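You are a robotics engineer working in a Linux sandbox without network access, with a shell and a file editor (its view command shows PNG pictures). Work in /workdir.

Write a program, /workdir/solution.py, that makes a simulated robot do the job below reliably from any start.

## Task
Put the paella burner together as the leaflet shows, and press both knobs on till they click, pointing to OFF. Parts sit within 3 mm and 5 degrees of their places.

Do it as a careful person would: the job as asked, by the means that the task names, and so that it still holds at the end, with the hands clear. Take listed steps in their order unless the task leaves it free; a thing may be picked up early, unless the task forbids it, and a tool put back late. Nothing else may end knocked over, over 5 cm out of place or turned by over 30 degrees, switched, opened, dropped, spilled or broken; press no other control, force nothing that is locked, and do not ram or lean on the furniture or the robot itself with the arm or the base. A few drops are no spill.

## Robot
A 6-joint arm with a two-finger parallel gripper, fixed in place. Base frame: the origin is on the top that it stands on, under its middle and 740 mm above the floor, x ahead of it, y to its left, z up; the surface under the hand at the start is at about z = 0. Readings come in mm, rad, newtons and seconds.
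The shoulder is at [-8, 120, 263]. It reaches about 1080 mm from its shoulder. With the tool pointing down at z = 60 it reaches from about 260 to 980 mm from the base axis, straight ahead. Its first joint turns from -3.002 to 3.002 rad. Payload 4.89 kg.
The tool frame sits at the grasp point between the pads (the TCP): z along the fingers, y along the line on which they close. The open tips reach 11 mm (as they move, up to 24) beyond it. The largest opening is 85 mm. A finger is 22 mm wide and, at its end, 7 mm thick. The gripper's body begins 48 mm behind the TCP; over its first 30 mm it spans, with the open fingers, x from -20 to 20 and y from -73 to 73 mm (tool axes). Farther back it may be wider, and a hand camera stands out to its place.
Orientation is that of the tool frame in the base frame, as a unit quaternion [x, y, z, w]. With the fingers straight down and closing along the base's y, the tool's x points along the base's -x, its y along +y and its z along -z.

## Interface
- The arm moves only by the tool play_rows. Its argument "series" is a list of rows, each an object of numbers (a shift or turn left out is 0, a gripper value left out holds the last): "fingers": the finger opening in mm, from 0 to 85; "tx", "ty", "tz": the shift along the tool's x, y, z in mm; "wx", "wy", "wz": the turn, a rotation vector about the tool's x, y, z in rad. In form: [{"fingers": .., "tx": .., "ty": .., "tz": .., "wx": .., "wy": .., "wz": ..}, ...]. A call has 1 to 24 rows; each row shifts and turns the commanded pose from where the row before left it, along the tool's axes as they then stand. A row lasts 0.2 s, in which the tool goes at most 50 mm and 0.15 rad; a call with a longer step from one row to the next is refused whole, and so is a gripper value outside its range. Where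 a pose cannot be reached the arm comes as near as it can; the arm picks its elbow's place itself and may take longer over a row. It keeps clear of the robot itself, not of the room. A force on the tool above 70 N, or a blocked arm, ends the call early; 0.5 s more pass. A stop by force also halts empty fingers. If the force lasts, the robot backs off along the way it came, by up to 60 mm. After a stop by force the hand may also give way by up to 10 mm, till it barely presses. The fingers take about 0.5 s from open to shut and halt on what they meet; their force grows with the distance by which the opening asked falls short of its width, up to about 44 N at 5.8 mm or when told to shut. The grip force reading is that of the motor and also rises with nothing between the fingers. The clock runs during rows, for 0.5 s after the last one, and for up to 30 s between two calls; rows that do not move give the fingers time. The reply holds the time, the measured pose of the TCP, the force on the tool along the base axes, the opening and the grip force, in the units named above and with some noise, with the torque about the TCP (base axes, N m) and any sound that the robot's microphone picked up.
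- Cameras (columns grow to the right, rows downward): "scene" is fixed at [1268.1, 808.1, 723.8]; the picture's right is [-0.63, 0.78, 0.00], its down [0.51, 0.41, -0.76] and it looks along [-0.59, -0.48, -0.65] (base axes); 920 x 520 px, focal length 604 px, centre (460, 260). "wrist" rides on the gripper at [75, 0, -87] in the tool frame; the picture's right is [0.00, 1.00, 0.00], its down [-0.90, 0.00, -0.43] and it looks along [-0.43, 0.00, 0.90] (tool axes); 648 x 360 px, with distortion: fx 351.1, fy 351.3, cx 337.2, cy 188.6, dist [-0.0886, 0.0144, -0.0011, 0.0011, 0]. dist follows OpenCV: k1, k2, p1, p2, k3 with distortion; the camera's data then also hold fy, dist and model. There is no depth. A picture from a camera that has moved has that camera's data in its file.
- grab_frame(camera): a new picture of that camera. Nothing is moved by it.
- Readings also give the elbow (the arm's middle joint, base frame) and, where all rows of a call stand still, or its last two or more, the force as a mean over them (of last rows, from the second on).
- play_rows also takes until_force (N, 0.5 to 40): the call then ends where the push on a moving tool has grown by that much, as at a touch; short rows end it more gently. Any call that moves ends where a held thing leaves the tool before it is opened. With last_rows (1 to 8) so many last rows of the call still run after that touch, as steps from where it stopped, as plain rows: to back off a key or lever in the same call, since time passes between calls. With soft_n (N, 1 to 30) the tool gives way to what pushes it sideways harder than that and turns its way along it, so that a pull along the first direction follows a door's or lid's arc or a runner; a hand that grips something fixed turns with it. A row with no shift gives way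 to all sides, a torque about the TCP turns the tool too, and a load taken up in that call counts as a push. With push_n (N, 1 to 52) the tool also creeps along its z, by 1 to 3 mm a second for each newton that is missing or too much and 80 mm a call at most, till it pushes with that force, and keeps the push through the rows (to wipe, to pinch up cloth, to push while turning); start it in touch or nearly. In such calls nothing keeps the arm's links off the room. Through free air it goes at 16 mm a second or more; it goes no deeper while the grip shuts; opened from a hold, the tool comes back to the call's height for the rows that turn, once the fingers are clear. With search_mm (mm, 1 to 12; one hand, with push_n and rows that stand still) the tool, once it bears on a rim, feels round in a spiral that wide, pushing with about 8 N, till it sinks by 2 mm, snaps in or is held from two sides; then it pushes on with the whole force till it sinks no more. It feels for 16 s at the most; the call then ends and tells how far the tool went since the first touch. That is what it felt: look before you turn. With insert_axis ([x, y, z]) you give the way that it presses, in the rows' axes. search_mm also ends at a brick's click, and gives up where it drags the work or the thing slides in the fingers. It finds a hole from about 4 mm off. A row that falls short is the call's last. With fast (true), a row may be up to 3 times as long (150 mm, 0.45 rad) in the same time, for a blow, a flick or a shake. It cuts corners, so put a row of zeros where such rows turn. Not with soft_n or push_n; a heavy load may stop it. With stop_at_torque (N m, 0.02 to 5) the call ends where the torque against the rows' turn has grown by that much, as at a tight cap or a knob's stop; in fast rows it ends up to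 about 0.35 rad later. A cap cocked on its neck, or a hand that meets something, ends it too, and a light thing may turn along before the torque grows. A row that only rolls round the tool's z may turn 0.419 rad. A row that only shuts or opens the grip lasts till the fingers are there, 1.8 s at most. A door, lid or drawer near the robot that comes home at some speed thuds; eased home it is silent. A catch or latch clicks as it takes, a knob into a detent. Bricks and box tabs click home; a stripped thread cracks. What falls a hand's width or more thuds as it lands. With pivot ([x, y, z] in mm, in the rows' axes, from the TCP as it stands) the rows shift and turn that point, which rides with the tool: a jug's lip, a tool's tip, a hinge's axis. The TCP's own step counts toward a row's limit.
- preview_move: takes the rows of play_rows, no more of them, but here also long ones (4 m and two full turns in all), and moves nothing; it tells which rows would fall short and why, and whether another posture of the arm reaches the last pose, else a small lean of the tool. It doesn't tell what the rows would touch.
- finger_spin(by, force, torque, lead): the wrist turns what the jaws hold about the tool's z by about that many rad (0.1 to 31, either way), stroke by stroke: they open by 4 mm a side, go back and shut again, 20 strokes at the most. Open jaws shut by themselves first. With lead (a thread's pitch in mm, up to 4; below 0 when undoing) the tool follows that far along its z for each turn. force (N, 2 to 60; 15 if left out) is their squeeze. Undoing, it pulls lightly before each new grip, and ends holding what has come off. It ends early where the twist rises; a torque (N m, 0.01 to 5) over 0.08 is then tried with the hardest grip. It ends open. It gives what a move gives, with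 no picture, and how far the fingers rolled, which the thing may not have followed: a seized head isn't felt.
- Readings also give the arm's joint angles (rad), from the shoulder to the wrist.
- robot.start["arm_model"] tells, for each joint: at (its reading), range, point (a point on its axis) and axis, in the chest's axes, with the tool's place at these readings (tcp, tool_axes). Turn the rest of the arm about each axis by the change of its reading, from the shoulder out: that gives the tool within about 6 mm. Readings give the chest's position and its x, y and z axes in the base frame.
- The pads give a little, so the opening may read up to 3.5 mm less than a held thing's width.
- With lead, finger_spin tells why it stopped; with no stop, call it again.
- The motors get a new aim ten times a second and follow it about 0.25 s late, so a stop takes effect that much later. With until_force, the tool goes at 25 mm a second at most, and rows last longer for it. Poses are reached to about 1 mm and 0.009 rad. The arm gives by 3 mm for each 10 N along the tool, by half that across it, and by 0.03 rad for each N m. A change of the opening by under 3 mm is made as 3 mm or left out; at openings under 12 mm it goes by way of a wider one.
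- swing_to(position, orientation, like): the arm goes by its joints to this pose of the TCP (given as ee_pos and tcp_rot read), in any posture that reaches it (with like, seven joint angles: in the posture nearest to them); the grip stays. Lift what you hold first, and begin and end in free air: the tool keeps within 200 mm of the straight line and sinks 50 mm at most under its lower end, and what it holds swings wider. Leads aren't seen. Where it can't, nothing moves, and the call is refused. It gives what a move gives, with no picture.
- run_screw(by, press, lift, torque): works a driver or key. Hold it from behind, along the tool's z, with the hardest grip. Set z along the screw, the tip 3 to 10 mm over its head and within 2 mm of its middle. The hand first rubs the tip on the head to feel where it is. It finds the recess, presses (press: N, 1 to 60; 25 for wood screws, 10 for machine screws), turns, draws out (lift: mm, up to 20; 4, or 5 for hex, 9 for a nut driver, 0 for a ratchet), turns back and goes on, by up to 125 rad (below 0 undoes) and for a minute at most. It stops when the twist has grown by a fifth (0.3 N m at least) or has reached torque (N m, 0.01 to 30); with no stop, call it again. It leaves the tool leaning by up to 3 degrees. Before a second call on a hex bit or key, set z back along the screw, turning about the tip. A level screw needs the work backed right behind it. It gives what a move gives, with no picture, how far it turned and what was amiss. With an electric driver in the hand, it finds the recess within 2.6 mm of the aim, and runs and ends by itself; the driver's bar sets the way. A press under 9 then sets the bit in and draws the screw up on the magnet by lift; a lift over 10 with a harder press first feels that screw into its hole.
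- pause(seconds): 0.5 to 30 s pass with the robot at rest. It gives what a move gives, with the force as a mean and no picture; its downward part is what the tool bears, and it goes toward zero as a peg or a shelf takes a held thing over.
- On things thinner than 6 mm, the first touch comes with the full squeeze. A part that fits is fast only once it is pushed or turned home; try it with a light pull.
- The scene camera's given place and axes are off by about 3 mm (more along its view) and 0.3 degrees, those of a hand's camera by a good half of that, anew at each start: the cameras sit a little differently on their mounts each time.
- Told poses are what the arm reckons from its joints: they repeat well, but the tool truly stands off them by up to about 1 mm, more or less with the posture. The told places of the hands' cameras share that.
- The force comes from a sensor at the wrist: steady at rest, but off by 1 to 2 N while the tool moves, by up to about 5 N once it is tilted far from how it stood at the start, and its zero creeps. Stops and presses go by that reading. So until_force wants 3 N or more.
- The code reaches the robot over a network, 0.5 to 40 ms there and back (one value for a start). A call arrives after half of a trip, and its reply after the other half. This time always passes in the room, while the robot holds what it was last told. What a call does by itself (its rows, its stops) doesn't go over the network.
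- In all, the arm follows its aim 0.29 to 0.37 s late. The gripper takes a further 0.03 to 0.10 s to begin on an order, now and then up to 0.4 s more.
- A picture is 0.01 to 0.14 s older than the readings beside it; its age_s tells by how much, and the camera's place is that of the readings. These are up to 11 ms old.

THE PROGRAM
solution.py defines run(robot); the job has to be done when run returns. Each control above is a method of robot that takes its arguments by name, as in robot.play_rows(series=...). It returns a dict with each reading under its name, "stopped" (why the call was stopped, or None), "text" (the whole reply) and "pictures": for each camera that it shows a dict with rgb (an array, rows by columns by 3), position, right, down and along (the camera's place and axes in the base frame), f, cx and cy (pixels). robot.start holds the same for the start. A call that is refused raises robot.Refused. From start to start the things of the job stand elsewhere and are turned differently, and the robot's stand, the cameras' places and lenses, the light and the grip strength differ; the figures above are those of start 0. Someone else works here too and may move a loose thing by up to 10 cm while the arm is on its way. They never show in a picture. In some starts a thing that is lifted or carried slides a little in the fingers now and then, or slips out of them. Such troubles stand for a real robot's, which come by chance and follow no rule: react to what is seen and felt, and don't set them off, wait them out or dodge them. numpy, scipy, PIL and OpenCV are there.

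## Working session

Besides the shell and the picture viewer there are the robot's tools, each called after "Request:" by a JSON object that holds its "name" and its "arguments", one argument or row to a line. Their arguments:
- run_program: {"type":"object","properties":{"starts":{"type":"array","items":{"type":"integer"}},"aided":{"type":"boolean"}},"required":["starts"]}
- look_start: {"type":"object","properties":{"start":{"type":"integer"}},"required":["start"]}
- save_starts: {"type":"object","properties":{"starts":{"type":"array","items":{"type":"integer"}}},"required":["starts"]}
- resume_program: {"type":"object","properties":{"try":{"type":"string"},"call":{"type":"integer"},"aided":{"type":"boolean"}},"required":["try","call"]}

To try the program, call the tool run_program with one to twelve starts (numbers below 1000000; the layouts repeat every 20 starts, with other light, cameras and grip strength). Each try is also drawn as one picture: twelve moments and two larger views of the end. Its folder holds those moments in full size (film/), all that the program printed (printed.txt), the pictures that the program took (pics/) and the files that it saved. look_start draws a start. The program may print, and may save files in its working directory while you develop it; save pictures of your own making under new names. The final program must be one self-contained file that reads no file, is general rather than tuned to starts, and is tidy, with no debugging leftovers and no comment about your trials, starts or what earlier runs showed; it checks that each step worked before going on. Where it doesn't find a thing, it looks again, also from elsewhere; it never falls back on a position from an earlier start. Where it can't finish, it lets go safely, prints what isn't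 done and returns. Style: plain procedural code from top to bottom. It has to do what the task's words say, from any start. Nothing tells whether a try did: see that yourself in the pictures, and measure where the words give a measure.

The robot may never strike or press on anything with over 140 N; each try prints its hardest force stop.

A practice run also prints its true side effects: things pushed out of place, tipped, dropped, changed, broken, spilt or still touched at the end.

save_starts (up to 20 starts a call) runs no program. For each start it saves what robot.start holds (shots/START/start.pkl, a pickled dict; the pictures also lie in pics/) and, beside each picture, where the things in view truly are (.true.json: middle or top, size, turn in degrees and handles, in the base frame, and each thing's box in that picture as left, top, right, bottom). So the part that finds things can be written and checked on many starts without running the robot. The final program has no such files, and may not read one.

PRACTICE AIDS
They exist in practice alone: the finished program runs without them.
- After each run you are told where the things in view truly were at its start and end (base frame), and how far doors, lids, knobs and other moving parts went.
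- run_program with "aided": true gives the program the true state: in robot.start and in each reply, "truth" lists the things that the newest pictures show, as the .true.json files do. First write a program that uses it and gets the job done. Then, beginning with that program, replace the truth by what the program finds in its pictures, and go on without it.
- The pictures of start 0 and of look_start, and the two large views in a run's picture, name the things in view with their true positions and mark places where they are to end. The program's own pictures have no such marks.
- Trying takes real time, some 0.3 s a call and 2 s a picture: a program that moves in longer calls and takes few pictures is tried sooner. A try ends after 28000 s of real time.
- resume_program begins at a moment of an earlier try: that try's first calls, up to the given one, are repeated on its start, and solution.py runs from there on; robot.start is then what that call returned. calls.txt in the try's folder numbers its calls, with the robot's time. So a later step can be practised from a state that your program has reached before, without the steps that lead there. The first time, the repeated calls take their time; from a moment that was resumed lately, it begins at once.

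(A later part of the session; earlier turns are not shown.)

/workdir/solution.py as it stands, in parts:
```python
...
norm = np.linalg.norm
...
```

```bash
cd /workdir && cp solution.py dev/solution_041.py && cat > dev/tol.py <<'E'
import numpy as np,sys
for line in sys.stdin:
    if not line.strip(): continue
    name,*rest=line.split('|'); P=[np.array(r.split(),float) for r in rest]
    f=P[0]; a=np.radians(f[3]); R=np.array([[np.cos(a),-np.sin(a)],[np.sin(a),np.cos(a)]]); hub=f[:2]-80*R[:,0]
    w=lambda d:(d+180)%360-180
    errs=[]
    for k,p in enumerate(P[1:]):
        l=R.T@(p[:2]-hub)
        if k<2: c=[(0,0,76,0)]
        elif k<5: c=[(111*np.cos(t),111*np.sin(t),89,np.degrees(t)) for t in np.radians([0,120,240])]
        else: c=[(200,y,80,0) for y in(-30,30)]
        b=min(c,key=lambda c:np.hypot(*(l-c[:2])))
        errs.append((np.linalg.norm(np.r_[l,p[2]]-b[:3]),abs(w(p[3]-f[3]-b[3]))))
    print(name,np.max(errs,0).round(1))
E
python dev/tol.py <<'E'
609|553 216 43 176|633 211 76 176|633 210 76 176|695 303 89 56|522 218 89 176|682 111 89 -64|431 194 80 176|435 254 80 177
610|515 185 43 -180|595 185 76 -180|595 184 76 180|651 281 89 60|484 185 89 -180|650 89 89 -60|395 215 80 -180|395 155 80 179
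611|538 310 43 9|459 298 76 9|460 298 76 8|390 384 89 129|569 314 89 9|419 195 89 -111|653 357 80 9|662 298 80 9
612|561 216 43 -179|641 218 76 -179|641 217 76 -179|530 217 89 -179|695 314 89 61|698 123 89 -59|441 185 80 -179|441 245 80 -179
613|535 260 43 178|615 257 76 177|614 257 76 177|665 158 89 -62|504 262 89 178|674 350 89 58|416 295 80 177|413 235 80 178
614|519 234 43 179|599 233 76 179|599 231 76 179|488 235 89 179|653 135 89 -61|656 327 89 59|398 206 80 179|399 266 80 178
615|413 -440 42 77|396 -518 76 77|395 -518 76 77|290 -550 89 -163|477 -593 89 -43|419 -409 89 77|410 -316 80 78|468 -329 80 77
616|309 -395 43 87|305 -475 76 87|305 -474 76 87|206 -524 89 -153|311 -364 89 87|399 -534 89 -33|345 -276 80 87|285 -273 80 87
617|550 209 43 -174|628 217 76 -174|629 216 76 -174|519 206 89 -174|694 127 89 -54|675 318 89 66|433 167 80 -175|427 227 80 -175
618|518 190 43 180|598 189 76 179|598 189 76 179|654 284 89 60|487 190 89 180|652 92 89 -60|398 161 80 180|398 221 80 -180
619|553 224 43 -178|632 228 76 -178|632 228 76 -178|522 224 89 -178|685 325 89 62|692 134 89 -58|434 190 80 -178|431 250 80 -178
620|618 294 43 -92|621 374 76 -92|621 374 76 -92|719 426 89 28|617 263 89 -92|527 432 89 148|584 175 80 -92|644 173 80 -92
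E
```

```text
609 [0.6 1. ]
610 [1. 1.]
611 [1.8 1. ]
612 [1.5 0. ]
613 [2.4 1. ]
614 [1.6 1. ]
615 [1.5 1. ]
616 [1.7 0. ]
617 [1.6 1. ]
618 [2.4 1. ]
619 [1.5 0. ]
620 [0.8 0. ]
```

View /workdir/runs/041_start615/film.png

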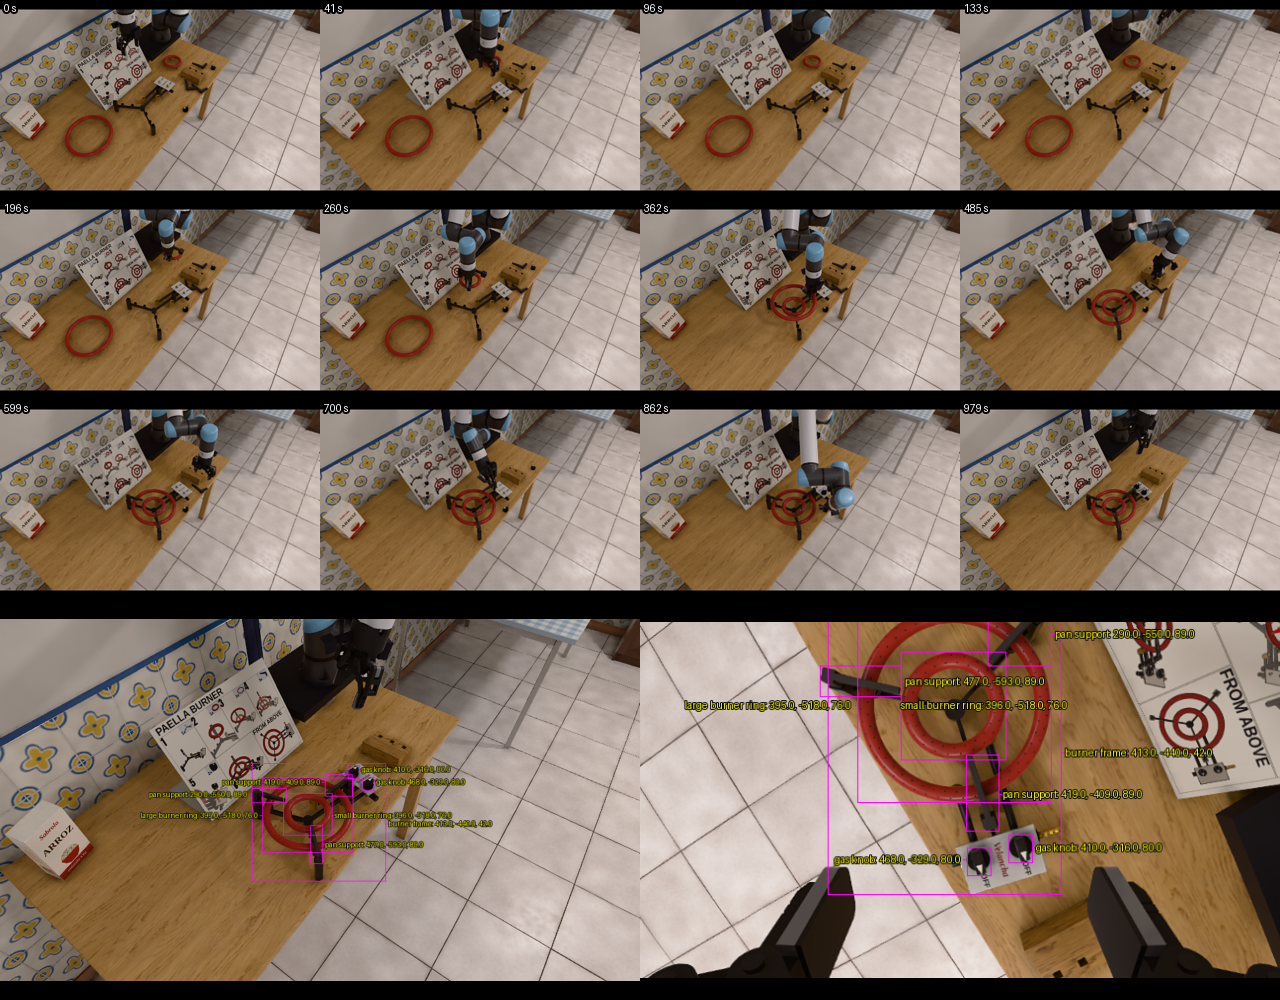

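Request:
{"name": "run_program", "arguments": {
  "starts": [621,622,623,624,625,626,627,628,7319,52711,90415,314163]
}}

```text
start 621: the program ran to its end; ended at 669 s after 422 calls; force stops 0; side effects: none; picture: runs/042_start621/film.png
truly, at the start (base frame, mm): burner frame middle [524.0, 212.0, 43.0], turned 175.0 degrees; small burner ring middle [229.0, 111.0, 20.0], turned -178.0 degrees; large burner ring middle [902.0, 266.0, 20.0], turned -143.0 degrees; pan support middle [223.0, 360.0, 35.0], turned -180.0 degrees; pan support middle [68.0, 379.0, 7.0], turned 1.0 degrees; pan support middle [71.0, 249.0, 6.0], turned 85.0 degrees; gas knob middle [678.0, 412.0, 12.0], turned -160.0 degrees; gas knob middle [302.0, 407.0, 12.0], turned -94.0 degrees; leaflet middle [468.0, -104.0, 133.0], turned -172.0 degrees
truly, at the end (base frame, mm): burner frame middle [524.0, 212.0, 43.0], turned 175.0 degrees; small burner ring middle [603.0, 205.0, 76.0], turned 174.0 degrees; large burner ring middle [604.0, 205.0, 76.0], turned 175.0 degrees; pan support middle [650.0, 104.0, 89.0], turned -65.0 degrees; pan support middle [668.0, 295.0, 89.0], turned 55.0 degrees; pan support middle [493.0, 215.0, 89.0], turned 175.0 degrees; gas knob middle [402.0, 193.0, 80.0], turned 175.0 degrees; gas knob middle [407.0, 253.0, 80.0], turned 175.0 degrees; leaflet middle [468.0, -104.0, 133.0], turned -172.0 degrees
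The large ring needs another attempt.
The burner is assembled.

start 622: the program ran to its end; ended at 659 s after 418 calls; force stops 0; side effects: none; picture: runs/042_start622/film.png
truly, at the start (base frame, mm): burner frame middle [527.0, 199.0, 43.0], turned 177.0 degrees; small burner ring middle [226.0, 142.0, 20.0], turned -160.0 degrees; large burner ring middle [909.0, 219.0, 20.0], turned 120.0 degrees; pan support middle [60.0, 337.0, 6.0], turned 137.0 degrees; pan support middle [269.0, 399.0, 7.0], turned 169.0 degrees; pan support middle [247.0, 269.0, 35.0], turned -178.0 degrees; gas knob middle [598.0, 392.0, 12.0], turned -58.0 degrees; gas knob middle [348.0, 389.0, 12.0], turned 132.0 degrees; support holder middle [237.0, 314.0, 27.0], turned -178.0 degrees
truly, at the end (base frame, mm): burner frame middle [527.0, 199.0, 43.0], turned 177.0 degrees; small burner ring middle [606.0, 194.0, 76.0], turned 176.0 degrees; large burner ring middle [607.0, 194.0, 76.0], turned 177.0 degrees; pan support middle [667.0, 287.0, 89.0], turned 57.0 degrees; pan support middle [496.0, 201.0, 89.0], turned 177.0 degrees; pan support middle [656.0, 95.0, 89.0], turned -63.0 degrees; gas knob middle [408.0, 236.0, 80.0], turned 177.0 degrees; gas knob middle [405.0, 176.0, 80.0], turned 177.0 degrees; leaflet middle [494.0, -105.0, 133.0], turned -169.0 degrees
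The support has slipped out of the fingers.
The support needs another attempt.
The support has slipped out of the fingers.
The support needs another attempt.
The burner is assembled.

start 623: the program ran to its end; ended at 840 s after 506 calls; force stops 0; side effects: none; picture: runs/042_start623/film.png
truly, at the start (base frame, mm): burner frame middle [590.0, -155.0, 43.0], turned 3.0 degrees; small burner ring middle [881.0, -71.0, 20.0], turned 6.0 degrees; large burner ring middle [259.0, -190.0, 20.0], turned -95.0 degrees; pan support middle [826.0, -365.0, -13.0], turned -70.0 degrees; pan support middle [1051.0, -215.0, 6.0], turned -38.0 degrees; pan support middle [927.0, -203.0, 6.0], turned -15.0 degrees; gas knob middle [632.0, -354.0, 12.0], turned 139.0 degrees; gas knob middle [720.0, -346.0, 12.0], turned -59.0 degrees; leaflet middle [621.0, 150.0, 133.0], turned 9.0 degrees
truly, at the end (base frame, mm): burner frame middle [593.0, -155.0, 43.0], turned 5.0 degrees; small burner ring middle [513.0, -163.0, 76.0], turned 5.0 degrees; large burner ring middle [513.0, -162.0, 76.0], turned 5.0 degrees; pan support middle [450.0, -71.0, 89.0], turned 125.0 degrees; pan support middle [466.0, -262.0, 89.0], turned -115.0 degrees; pan support middle [624.0, -152.0, 89.0], turned 5.0 degrees; gas knob middle [710.0, -115.0, 80.0], turned 5.0 degrees; gas knob middle [715.0, -175.0, 80.0], turned 5.0 degrees
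The large ring needs another attempt.
The burner is assembled.

start 624: the program ran to its end; ended at 653 s after 403 calls; force stops 0; side effects: none; picture: runs/042_start624/film.png
truly, at the start (base frame, mm): burner frame middle [548.0, 212.0, 43.0], turned -176.0 degrees; small burner ring middle [270.0, 128.0, 20.0], turned -165.0 degrees; large burner ring middle [891.0, 198.0, 20.0], turned -176.0 degrees; pan support middle [220.0, 413.0, 6.0], turned 152.0 degrees; pan support middle [223.0, 315.0, 35.0], turned 180.0 degrees; pan support middle [119.0, 207.0, 6.0], turned -117.0 degrees; gas knob middle [320.0, 280.0, 12.0], turned -111.0 degrees; gas knob middle [602.0, 412.0, 12.0], turned -167.0 degrees; support holder middle [215.0, 315.0, 27.0], turned -180.0 degrees
truly, at the end (base frame, mm): burner frame middle [548.0, 212.0, 43.0], turned -176.0 degrees; small burner ring middle [628.0, 217.0, 76.0], turned -176.0 degrees; large burner ring middle [628.0, 218.0, 76.0], turned -176.0 degrees; pan support middle [676.0, 317.0, 89.0], turned 64.0 degrees; pan support middle [690.0, 126.0, 89.0], turned -56.0 degrees; pan support middle [517.0, 210.0, 89.0], turned -176.0 degrees; gas knob middle [430.0, 173.0, 80.0], turned -176.0 degrees; gas knob middle [426.0, 233.0, 80.0], turned -176.0 degrees; leaflet middle [528.0, -79.0, 133.0], turned -176.0 degrees
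The burner is assembled.

start 625: the program ran to its end; ended at 599 s after 383 calls; force stops 0; side effects: none; picture: runs/042_start625/film.png
truly, at the start (base frame, mm): burner frame middle [561.0, 235.0, 43.0], turned -15.0 degrees; small burner ring middle [244.0, 113.0, 20.0], turned -153.0 degrees; large burner ring middle [934.0, 63.0, 20.0], turned 101.0 degrees; pan support middle [223.0, 360.0, 35.0], turned -180.0 degrees; pan support middle [223.0, 315.0, 35.0], turned -180.0 degrees; pan support middle [147.0, 428.0, 6.0], turned 4.0 degrees; gas knob middle [303.0, 392.0, 12.0], turned 177.0 degrees; gas knob middle [109.0, 323.0, 12.0], turned 130.0 degrees; leaflet middle [475.0, -105.0, 133.0], turned 178.0 degrees; support holder middle [215.0, 315.0, 27.0], turned -180.0 degrees
truly, at the end (base frame, mm): burner frame middle [561.0, 235.0, 43.0], turned -15.0 degrees; small burner ring middle [484.0, 256.0, 76.0], turned -15.0 degrees; large burner ring middle [485.0, 255.0, 76.0], turned -15.0 degrees; pan support middle [406.0, 178.0, 89.0], turned -135.0 degrees; pan support middle [591.0, 227.0, 89.0], turned -15.0 degrees; pan support middle [457.0, 363.0, 89.0], turned 105.0 degrees; gas knob middle [685.0, 232.0, 80.0], turned -15.0 degrees; gas knob middle [669.0, 174.0, 80.0], turned -16.0 degrees
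The burner is assembled.

start 626: the program ran to its end; ended at 718 s after 432 calls; force stops 0; side effects: none; picture: runs/042_start626/film.png
truly, at the start (base frame, mm): burner frame middle [328.0, -383.0, 42.0], turned 90.0 degrees; small burner ring middle [227.0, -99.0, 20.0], turned 122.0 degrees; large burner ring middle [305.0, -819.0, 20.0], turned 132.0 degrees; pan support middle [474.0, 60.0, 6.0], turned 79.0 degrees; pan support middle [406.0, 30.0, 6.0], turned 96.0 degrees; pan support middle [361.0, 6.0, 6.0], turned 137.0 degrees; gas knob middle [360.0, -165.0, 12.0], turned -137.0 degrees; gas knob middle [493.0, -151.0, 12.0], turned 113.0 degrees; support holder middle [414.0, -65.0, 27.0], turned 90.0 degrees
truly, at the end (base frame, mm): burner frame middle [328.0, -383.0, 42.0], turned 90.0 degrees; small burner ring middle [328.0, -463.0, 76.0], turned 90.0 degrees; large burner ring middle [327.0, -463.0, 76.0], turned 90.0 degrees; pan support middle [328.0, -352.0, 89.0], turned 90.0 degrees; pan support middle [423.0, -519.0, 89.0], turned -30.0 degrees; pan support middle [231.0, -517.0, 89.0], turned -150.0 degrees; gas knob middle [358.0, -263.0, 80.0], turned 89.0 degrees; gas knob middle [298.0, -263.0, 80.0], turned 90.0 degrees
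The small ring needs another attempt.
The burner is assembled.

start 627: the program ran to its end; ended at 585 s after 378 calls; force stops 0; side effects: none; picture: runs/042_start627/film.png
truly, at the start (base frame, mm): burner frame middle [332.0, -448.0, 43.0], turned 99.0 degrees; small burner ring middle [207.0, -145.0, 20.0], turned 125.0 degrees; large burner ring middle [252.0, -806.0, 20.0], turned -180.0 degrees; pan support middle [350.0, 16.0, 7.0], turned 1.0 degrees; pan support middle [415.0, -124.0, 35.0], turned 90.0 degrees; pan support middle [370.0, -124.0, 35.0], turned 90.0 degrees; gas knob middle [460.0, -219.0, 12.0], turned 43.0 degrees; gas knob middle [526.0, -172.0, 12.0], turned 121.0 degrees; leaflet middle [9.0, -485.0, 133.0], turned 90.0 degrees; rice box middle [-60.0, -970.0, 90.0], turned 104.0 degrees
truly, at the end (base frame, mm): burner frame middle [332.0, -448.0, 43.0], turned 99.0 degrees; small burner ring middle [345.0, -527.0, 76.0], turned 99.0 degrees; large burner ring middle [345.0, -526.0, 76.0], turned 99.0 degrees; pan support middle [327.0, -417.0, 89.0], turned 99.0 degrees; pan support middle [448.0, -566.0, 89.0], turned -21.0 degrees; pan support middle [258.0, -596.0, 89.0], turned -141.0 degrees; gas knob middle [343.0, -324.0, 80.0], turned 99.0 degrees; gas knob middle [284.0, -333.0, 80.0], turned 99.0 degrees; leaflet middle [9.0, -485.0, 133.0], turned 90.0 degrees
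The burner is assembled.

start 628: the program ran to its end; ended at 680 s after 414 calls; force stops 0; side effects: none; picture: runs/042_start628/film.png
truly, at the start (base frame, mm): burner frame middle [515.0, 285.0, 43.0], turned 180.0 degrees; small burner ring middle [220.0, 182.0, 20.0], turned -148.0 degrees; large burner ring middle [873.0, 281.0, 20.0], turned -128.0 degrees; pan support middle [251.0, 418.0, 34.0], turned 138.0 degrees; pan support middle [99.0, 340.0, 7.0], turned -24.0 degrees; pan support middle [240.0, 320.0, 35.0], turned -178.0 degrees; gas knob middle [485.0, 481.0, 12.0], turned -46.0 degrees; gas knob middle [61.0, 420.0, 12.0], turned -94.0 degrees; support holder middle [230.0, 364.0, 27.0], turned -178.0 degrees
truly, at the end (base frame, mm): burner frame middle [515.0, 285.0, 43.0], turned 180.0 degrees; small burner ring middle [596.0, 286.0, 76.0], turned 180.0 degrees; large burner ring middle [595.0, 285.0, 76.0], turned 180.0 degrees; pan support middle [484.0, 285.0, 89.0], turned 180.0 degrees; pan support middle [651.0, 381.0, 89.0], turned 60.0 degrees; pan support middle [651.0, 189.0, 89.0], turned -60.0 degrees; gas knob middle [395.0, 315.0, 80.0], turned -180.0 degrees; gas knob middle [395.0, 255.0, 80.0], turned 180.0 degrees
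The support has slipped out of the fingers.
The support needs another attempt.
The burner is assembled.

start 7319: the program ran to its end; ended at 651 s after 412 calls; force stops 0; side effects: none; picture: runs/042_start7319/film.png
truly, at the start (base frame, mm): burner frame middle [553.0, 224.0, 43.0], turned -178.0 degrees; small burner ring middle [210.0, 106.0, 20.0], turned -179.0 degrees; large burner ring middle [953.0, 153.0, 20.0], turned -114.0 degrees; pan support middle [387.0, 421.0, 6.0], turned 1.0 degrees; pan support middle [180.0, 401.0, 6.0], turned 138.0 degrees; pan support middle [223.0, 270.0, 35.0], turned 180.0 degrees; gas knob middle [323.0, 294.0, 12.0], turned -142.0 degrees; gas knob middle [306.0, 378.0, 12.0], turned 165.0 degrees; support holder middle [215.0, 315.0, 27.0], turned 180.0 degrees
truly, at the end (base frame, mm): burner frame middle [553.0, 224.0, 43.0], turned -178.0 degrees; small burner ring middle [633.0, 228.0, 76.0], turned -178.0 degrees; large burner ring middle [632.0, 227.0, 76.0], turned -178.0 degrees; pan support middle [522.0, 224.0, 89.0], turned -178.0 degrees; pan support middle [685.0, 325.0, 89.0], turned 62.0 degrees; pan support middle [692.0, 134.0, 89.0], turned -58.0 degrees; gas knob middle [434.0, 190.0, 80.0], turned -178.0 degrees; gas knob middle [431.0, 250.0, 80.0], turned -178.0 degrees; leaflet middle [564.0, -79.0, 133.0], turned -179.0 degrees
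The burner is assembled.

start 52711: the program ran to its end; ended at 765 s after 481 calls; force stops 0; side effects: none; picture: runs/042_start52711/film.png
truly, at the start (base frame, mm): burner frame middle [538.0, 310.0, 43.0], turned 9.0 degrees; small burner ring middle [248.0, 185.0, 20.0], turned -152.0 degrees; large burner ring middle [912.0, 275.0, 20.0], turned -138.0 degrees; pan support middle [223.0, 410.0, 35.0], turned -180.0 degrees; pan support middle [191.0, 480.0, 6.0], turned 0.0 degrees; pan support middle [93.0, 194.0, 6.0], turned -130.0 degrees; gas knob middle [312.0, 392.0, 12.0], turned -134.0 degrees; gas knob middle [308.0, 453.0, 12.0], turned -55.0 degrees; support holder middle [215.0, 365.0, 27.0], turned -180.0 degrees
truly, at the end (base frame, mm): burner frame middle [538.0, 310.0, 43.0], turned 9.0 degrees; small burner ring middle [459.0, 298.0, 76.0], turned 9.0 degrees; large burner ring middle [460.0, 297.0, 76.0], turned 9.0 degrees; pan support middle [390.0, 384.0, 89.0], turned 129.0 degrees; pan support middle [569.0, 314.0, 89.0], turned 9.0 degrees; pan support middle [419.0, 195.0, 89.0], turned -111.0 degrees; gas knob middle [653.0, 357.0, 80.0], turned 8.0 degrees; gas knob middle [662.0, 298.0, 80.0], turned 9.0 degrees
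The knob needs another attempt.
The knob needs another attempt.
The burner is assembled.

start 90415: the program ran to its end; ended at 760 s after 461 calls; force stops 0; side effects: none; picture: runs/042_start90415/film.png
truly, at the start (base frame, mm): burner frame middle [333.0, -462.0, 42.0], turned 90.0 degrees; small burner ring middle [235.0, -99.0, 20.0], turned 104.0 degrees; large burner ring middle [214.0, -824.0, 20.0], turned 99.0 degrees; pan support middle [438.0, -194.0, 6.0], turned -52.0 degrees; pan support middle [390.0, 19.0, 6.0], turned -3.0 degrees; pan support middle [498.0, -177.0, 6.0], turned -18.0 degrees; gas knob middle [519.0, -382.0, 12.0], turned -133.0 degrees; gas knob middle [486.0, 34.0, 12.0], turned 160.0 degrees; leaflet middle [61.0, -446.0, 133.0], turned 89.0 degrees
truly, at the end (base frame, mm): burner frame middle [333.0, -462.0, 42.0], turned 90.0 degrees; small burner ring middle [334.0, -542.0, 76.0], turned 90.0 degrees; large burner ring middle [334.0, -542.0, 76.0], turned 90.0 degrees; pan support middle [333.0, -431.0, 89.0], turned 90.0 degrees; pan support middle [430.0, -597.0, 89.0], turned -30.0 degrees; pan support middle [238.0, -597.0, 89.0], turned -150.0 degrees; gas knob middle [362.0, -341.0, 80.0], turned 90.0 degrees; gas knob middle [302.0, -342.0, 80.0], turned 90.0 degrees; leaflet middle [61.0, -446.0, 133.0], turned 89.0 degrees
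The knob needs another attempt.
The burner is assembled.

start 314163: the program ran to its end; ended at 836 s after 496 calls; force stops 0; side effects: none; picture: runs/042_start314163/film.png
truly, at the start (base frame, mm): burner frame middle [590.0, -155.0, 43.0], turned 3.0 degrees; small burner ring middle [881.0, -71.0, 20.0], turned 6.0 degrees; large burner ring middle [259.0, -190.0, 20.0], turned -95.0 degrees; pan support middle [826.0, -365.0, -13.0], turned -70.0 degrees; pan support middle [1051.0, -215.0, 6.0], turned -38.0 degrees; pan support middle [927.0, -203.0, 6.0], turned -15.0 degrees; gas knob middle [632.0, -354.0, 12.0], turned 139.0 degrees; gas knob middle [720.0, -346.0, 12.0], turned -59.0 degrees; leaflet middle [621.0, 150.0, 133.0], turned 9.0 degrees
truly, at the end (base frame, mm): burner frame middle [591.0, -155.0, 43.0], turned 3.0 degrees; small burner ring middle [511.0, -160.0, 76.0], turned 3.0 degrees; large burner ring middle [511.0, -161.0, 76.0], turned 3.0 degrees; pan support middle [450.0, -68.0, 89.0], turned 123.0 degrees; pan support middle [461.0, -259.0, 89.0], turned -117.0 degrees; pan support middle [622.0, -153.0, 89.0], turned 3.0 degrees; gas knob middle [712.0, -178.0, 80.0], turned 3.0 degrees; gas knob middle [709.0, -118.0, 80.0], turned 4.0 degrees
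The small ring needs another attempt.
The support has slipped out of the fingers.
The support needs another attempt.
The burner is assembled.
```

```bash
cd /workdir && python dev/tol.py <<'E'
621|524 212 43 175|603 205 76 174|604 205 76 175|650 104 89 -65|668 295 89 55|493 215 89 175|402 193 80 175|407 253 80 175
622|527 199 43 177|606 194 76 176|607 194 76 177|667 287 89 57|496 201 89 177|656 95 89 -63|408 236 80 177|405 176 80 177
623|593 -155 43 5|513 -163 76 5|513 -162 76 5|450 -71 89 125|466 -262 89 -115|624 -152 89 5|710 -115 80 5|715 -175 80 5
624|548 212 43 -176|628 217 76 -176|628 218 76 -176|676 317 89 64|690 126 89 -56|517 210 89 -176|430 173 80 -176|426 233 80 -176
625|561 235 43 -15|484 256 76 -15|485 255 76 -15|406 178 89 -135|591 227 89 -15|457 363 89 105|685 232 80 -15|669 174 80 -16
626|328 -383 42 90|328 -463 76 90|327 -463 76 90|328 -352 89 90|423 -519 89 -30|231 -517 89 -150|358 -263 80 89|298 -263 80 90
627|332 -448 43 99|345 -527 76 99|345 -526 76 99|327 -417 89 99|448 -566 89 -21|258 -596 89 -141|343 -324 80 99|284 -333 80 99
628|515 285 43 180|596 286 76 180|595 285 76 180|484 285 89 180|651 381 89 60|651 189 89 -60|395 315 80 -180|395 255 80 180
7319|553 224 43 -178|633 228 76 -178|632 227 76 -178|522 224 89 -178|685 325 89 62|692 134 89 -58|434 190 80 -178|431 250 80 -178
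52711|538 310 43 9|459 298 76 9|460 297 76 9|390 384 89 129|569 314 89 9|419 195 89 -111|653 357 80 8|662 298 80 9
90415|333 -462 42 90|334 -542 76 90|334 -542 76 90|333 -431 89 90|430 -597 89 -30|238 -597 89 -150|362 -341 80 90|302 -342 80 90
314163|591 -155 43 3|511 -160 76 3|511 -161 76 3|450 -68 89 123|461 -259 89 -117|622 -153 89 3|712 -178 80 3|709 -118 80 4
E
cmp solution.py dev/solution_041.py && cmp solution.py runs/042_start623/solution.py && echo same
for d in runs/041_* runs/042_*; do echo $d $(grep -c slipped $d/printed.txt) $(grep -c "another attempt" $d/printed.txt); done | awk '{s+=$2; n+=($2>0); a+=$3; m+=($3>0)} END{print "slips",s,"in",n,"tries; retries",a,"in",m}'
grep -c -i "debug" solution.py
```

```text
621 [1.1 1. ]
622 [1.6 1. ]
623 [1.1 0. ]
624 [0.8 0. ]
625 [2. 1.]
626 [1.7 1. ]
627 [1.2 0. ]
628 [1.4 0. ]
7319 [1.4 0. ]
52711 [1.8 1. ]
90415 [1.4 0. ]
314163 [2. 1.]
same
slips 10 in 7 tries; retries 22 in 14
0
```

View /workdir/runs/042_start623/film.png

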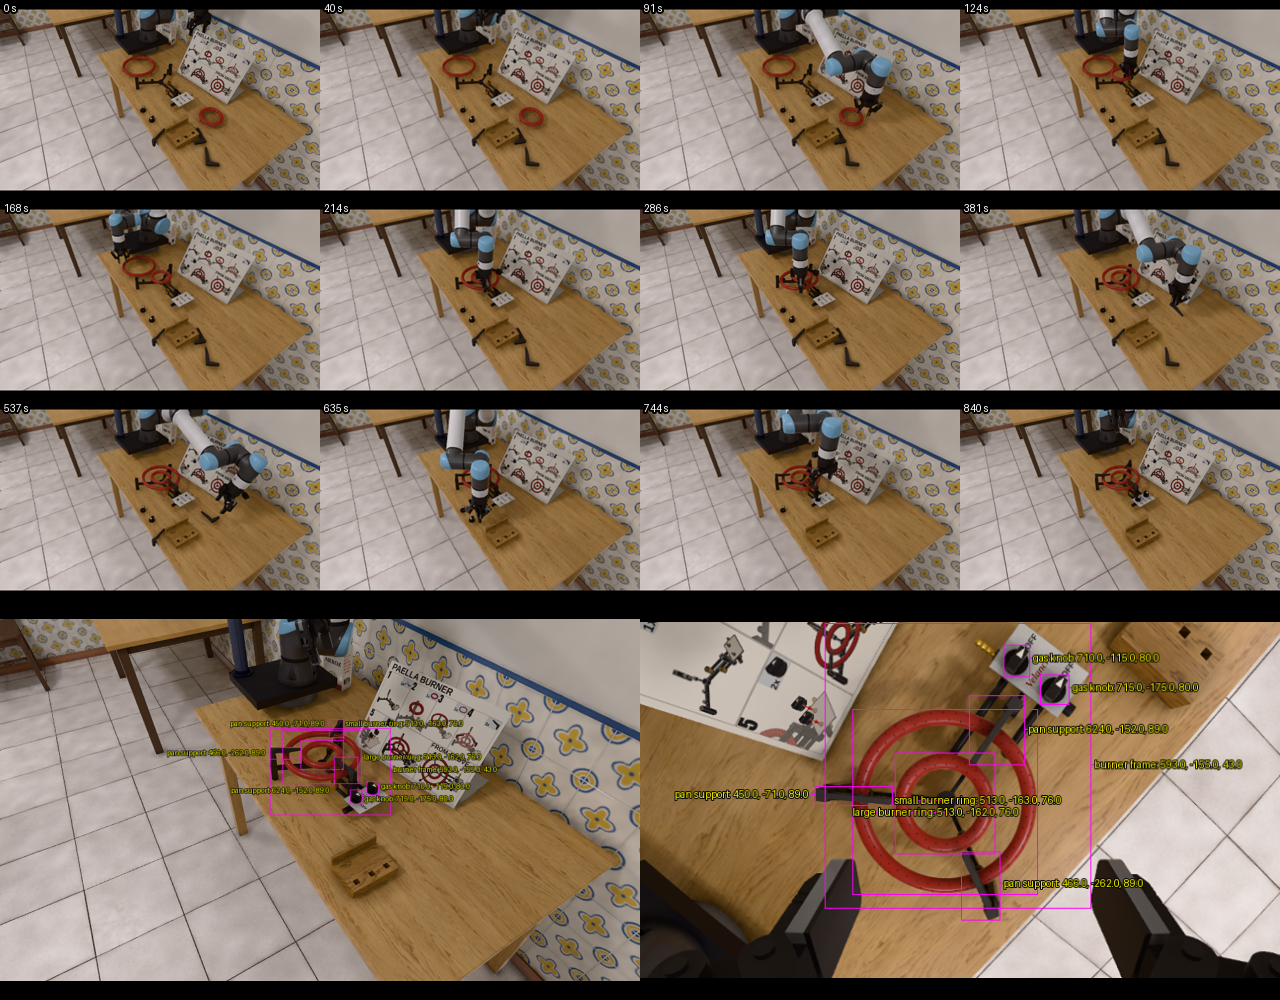

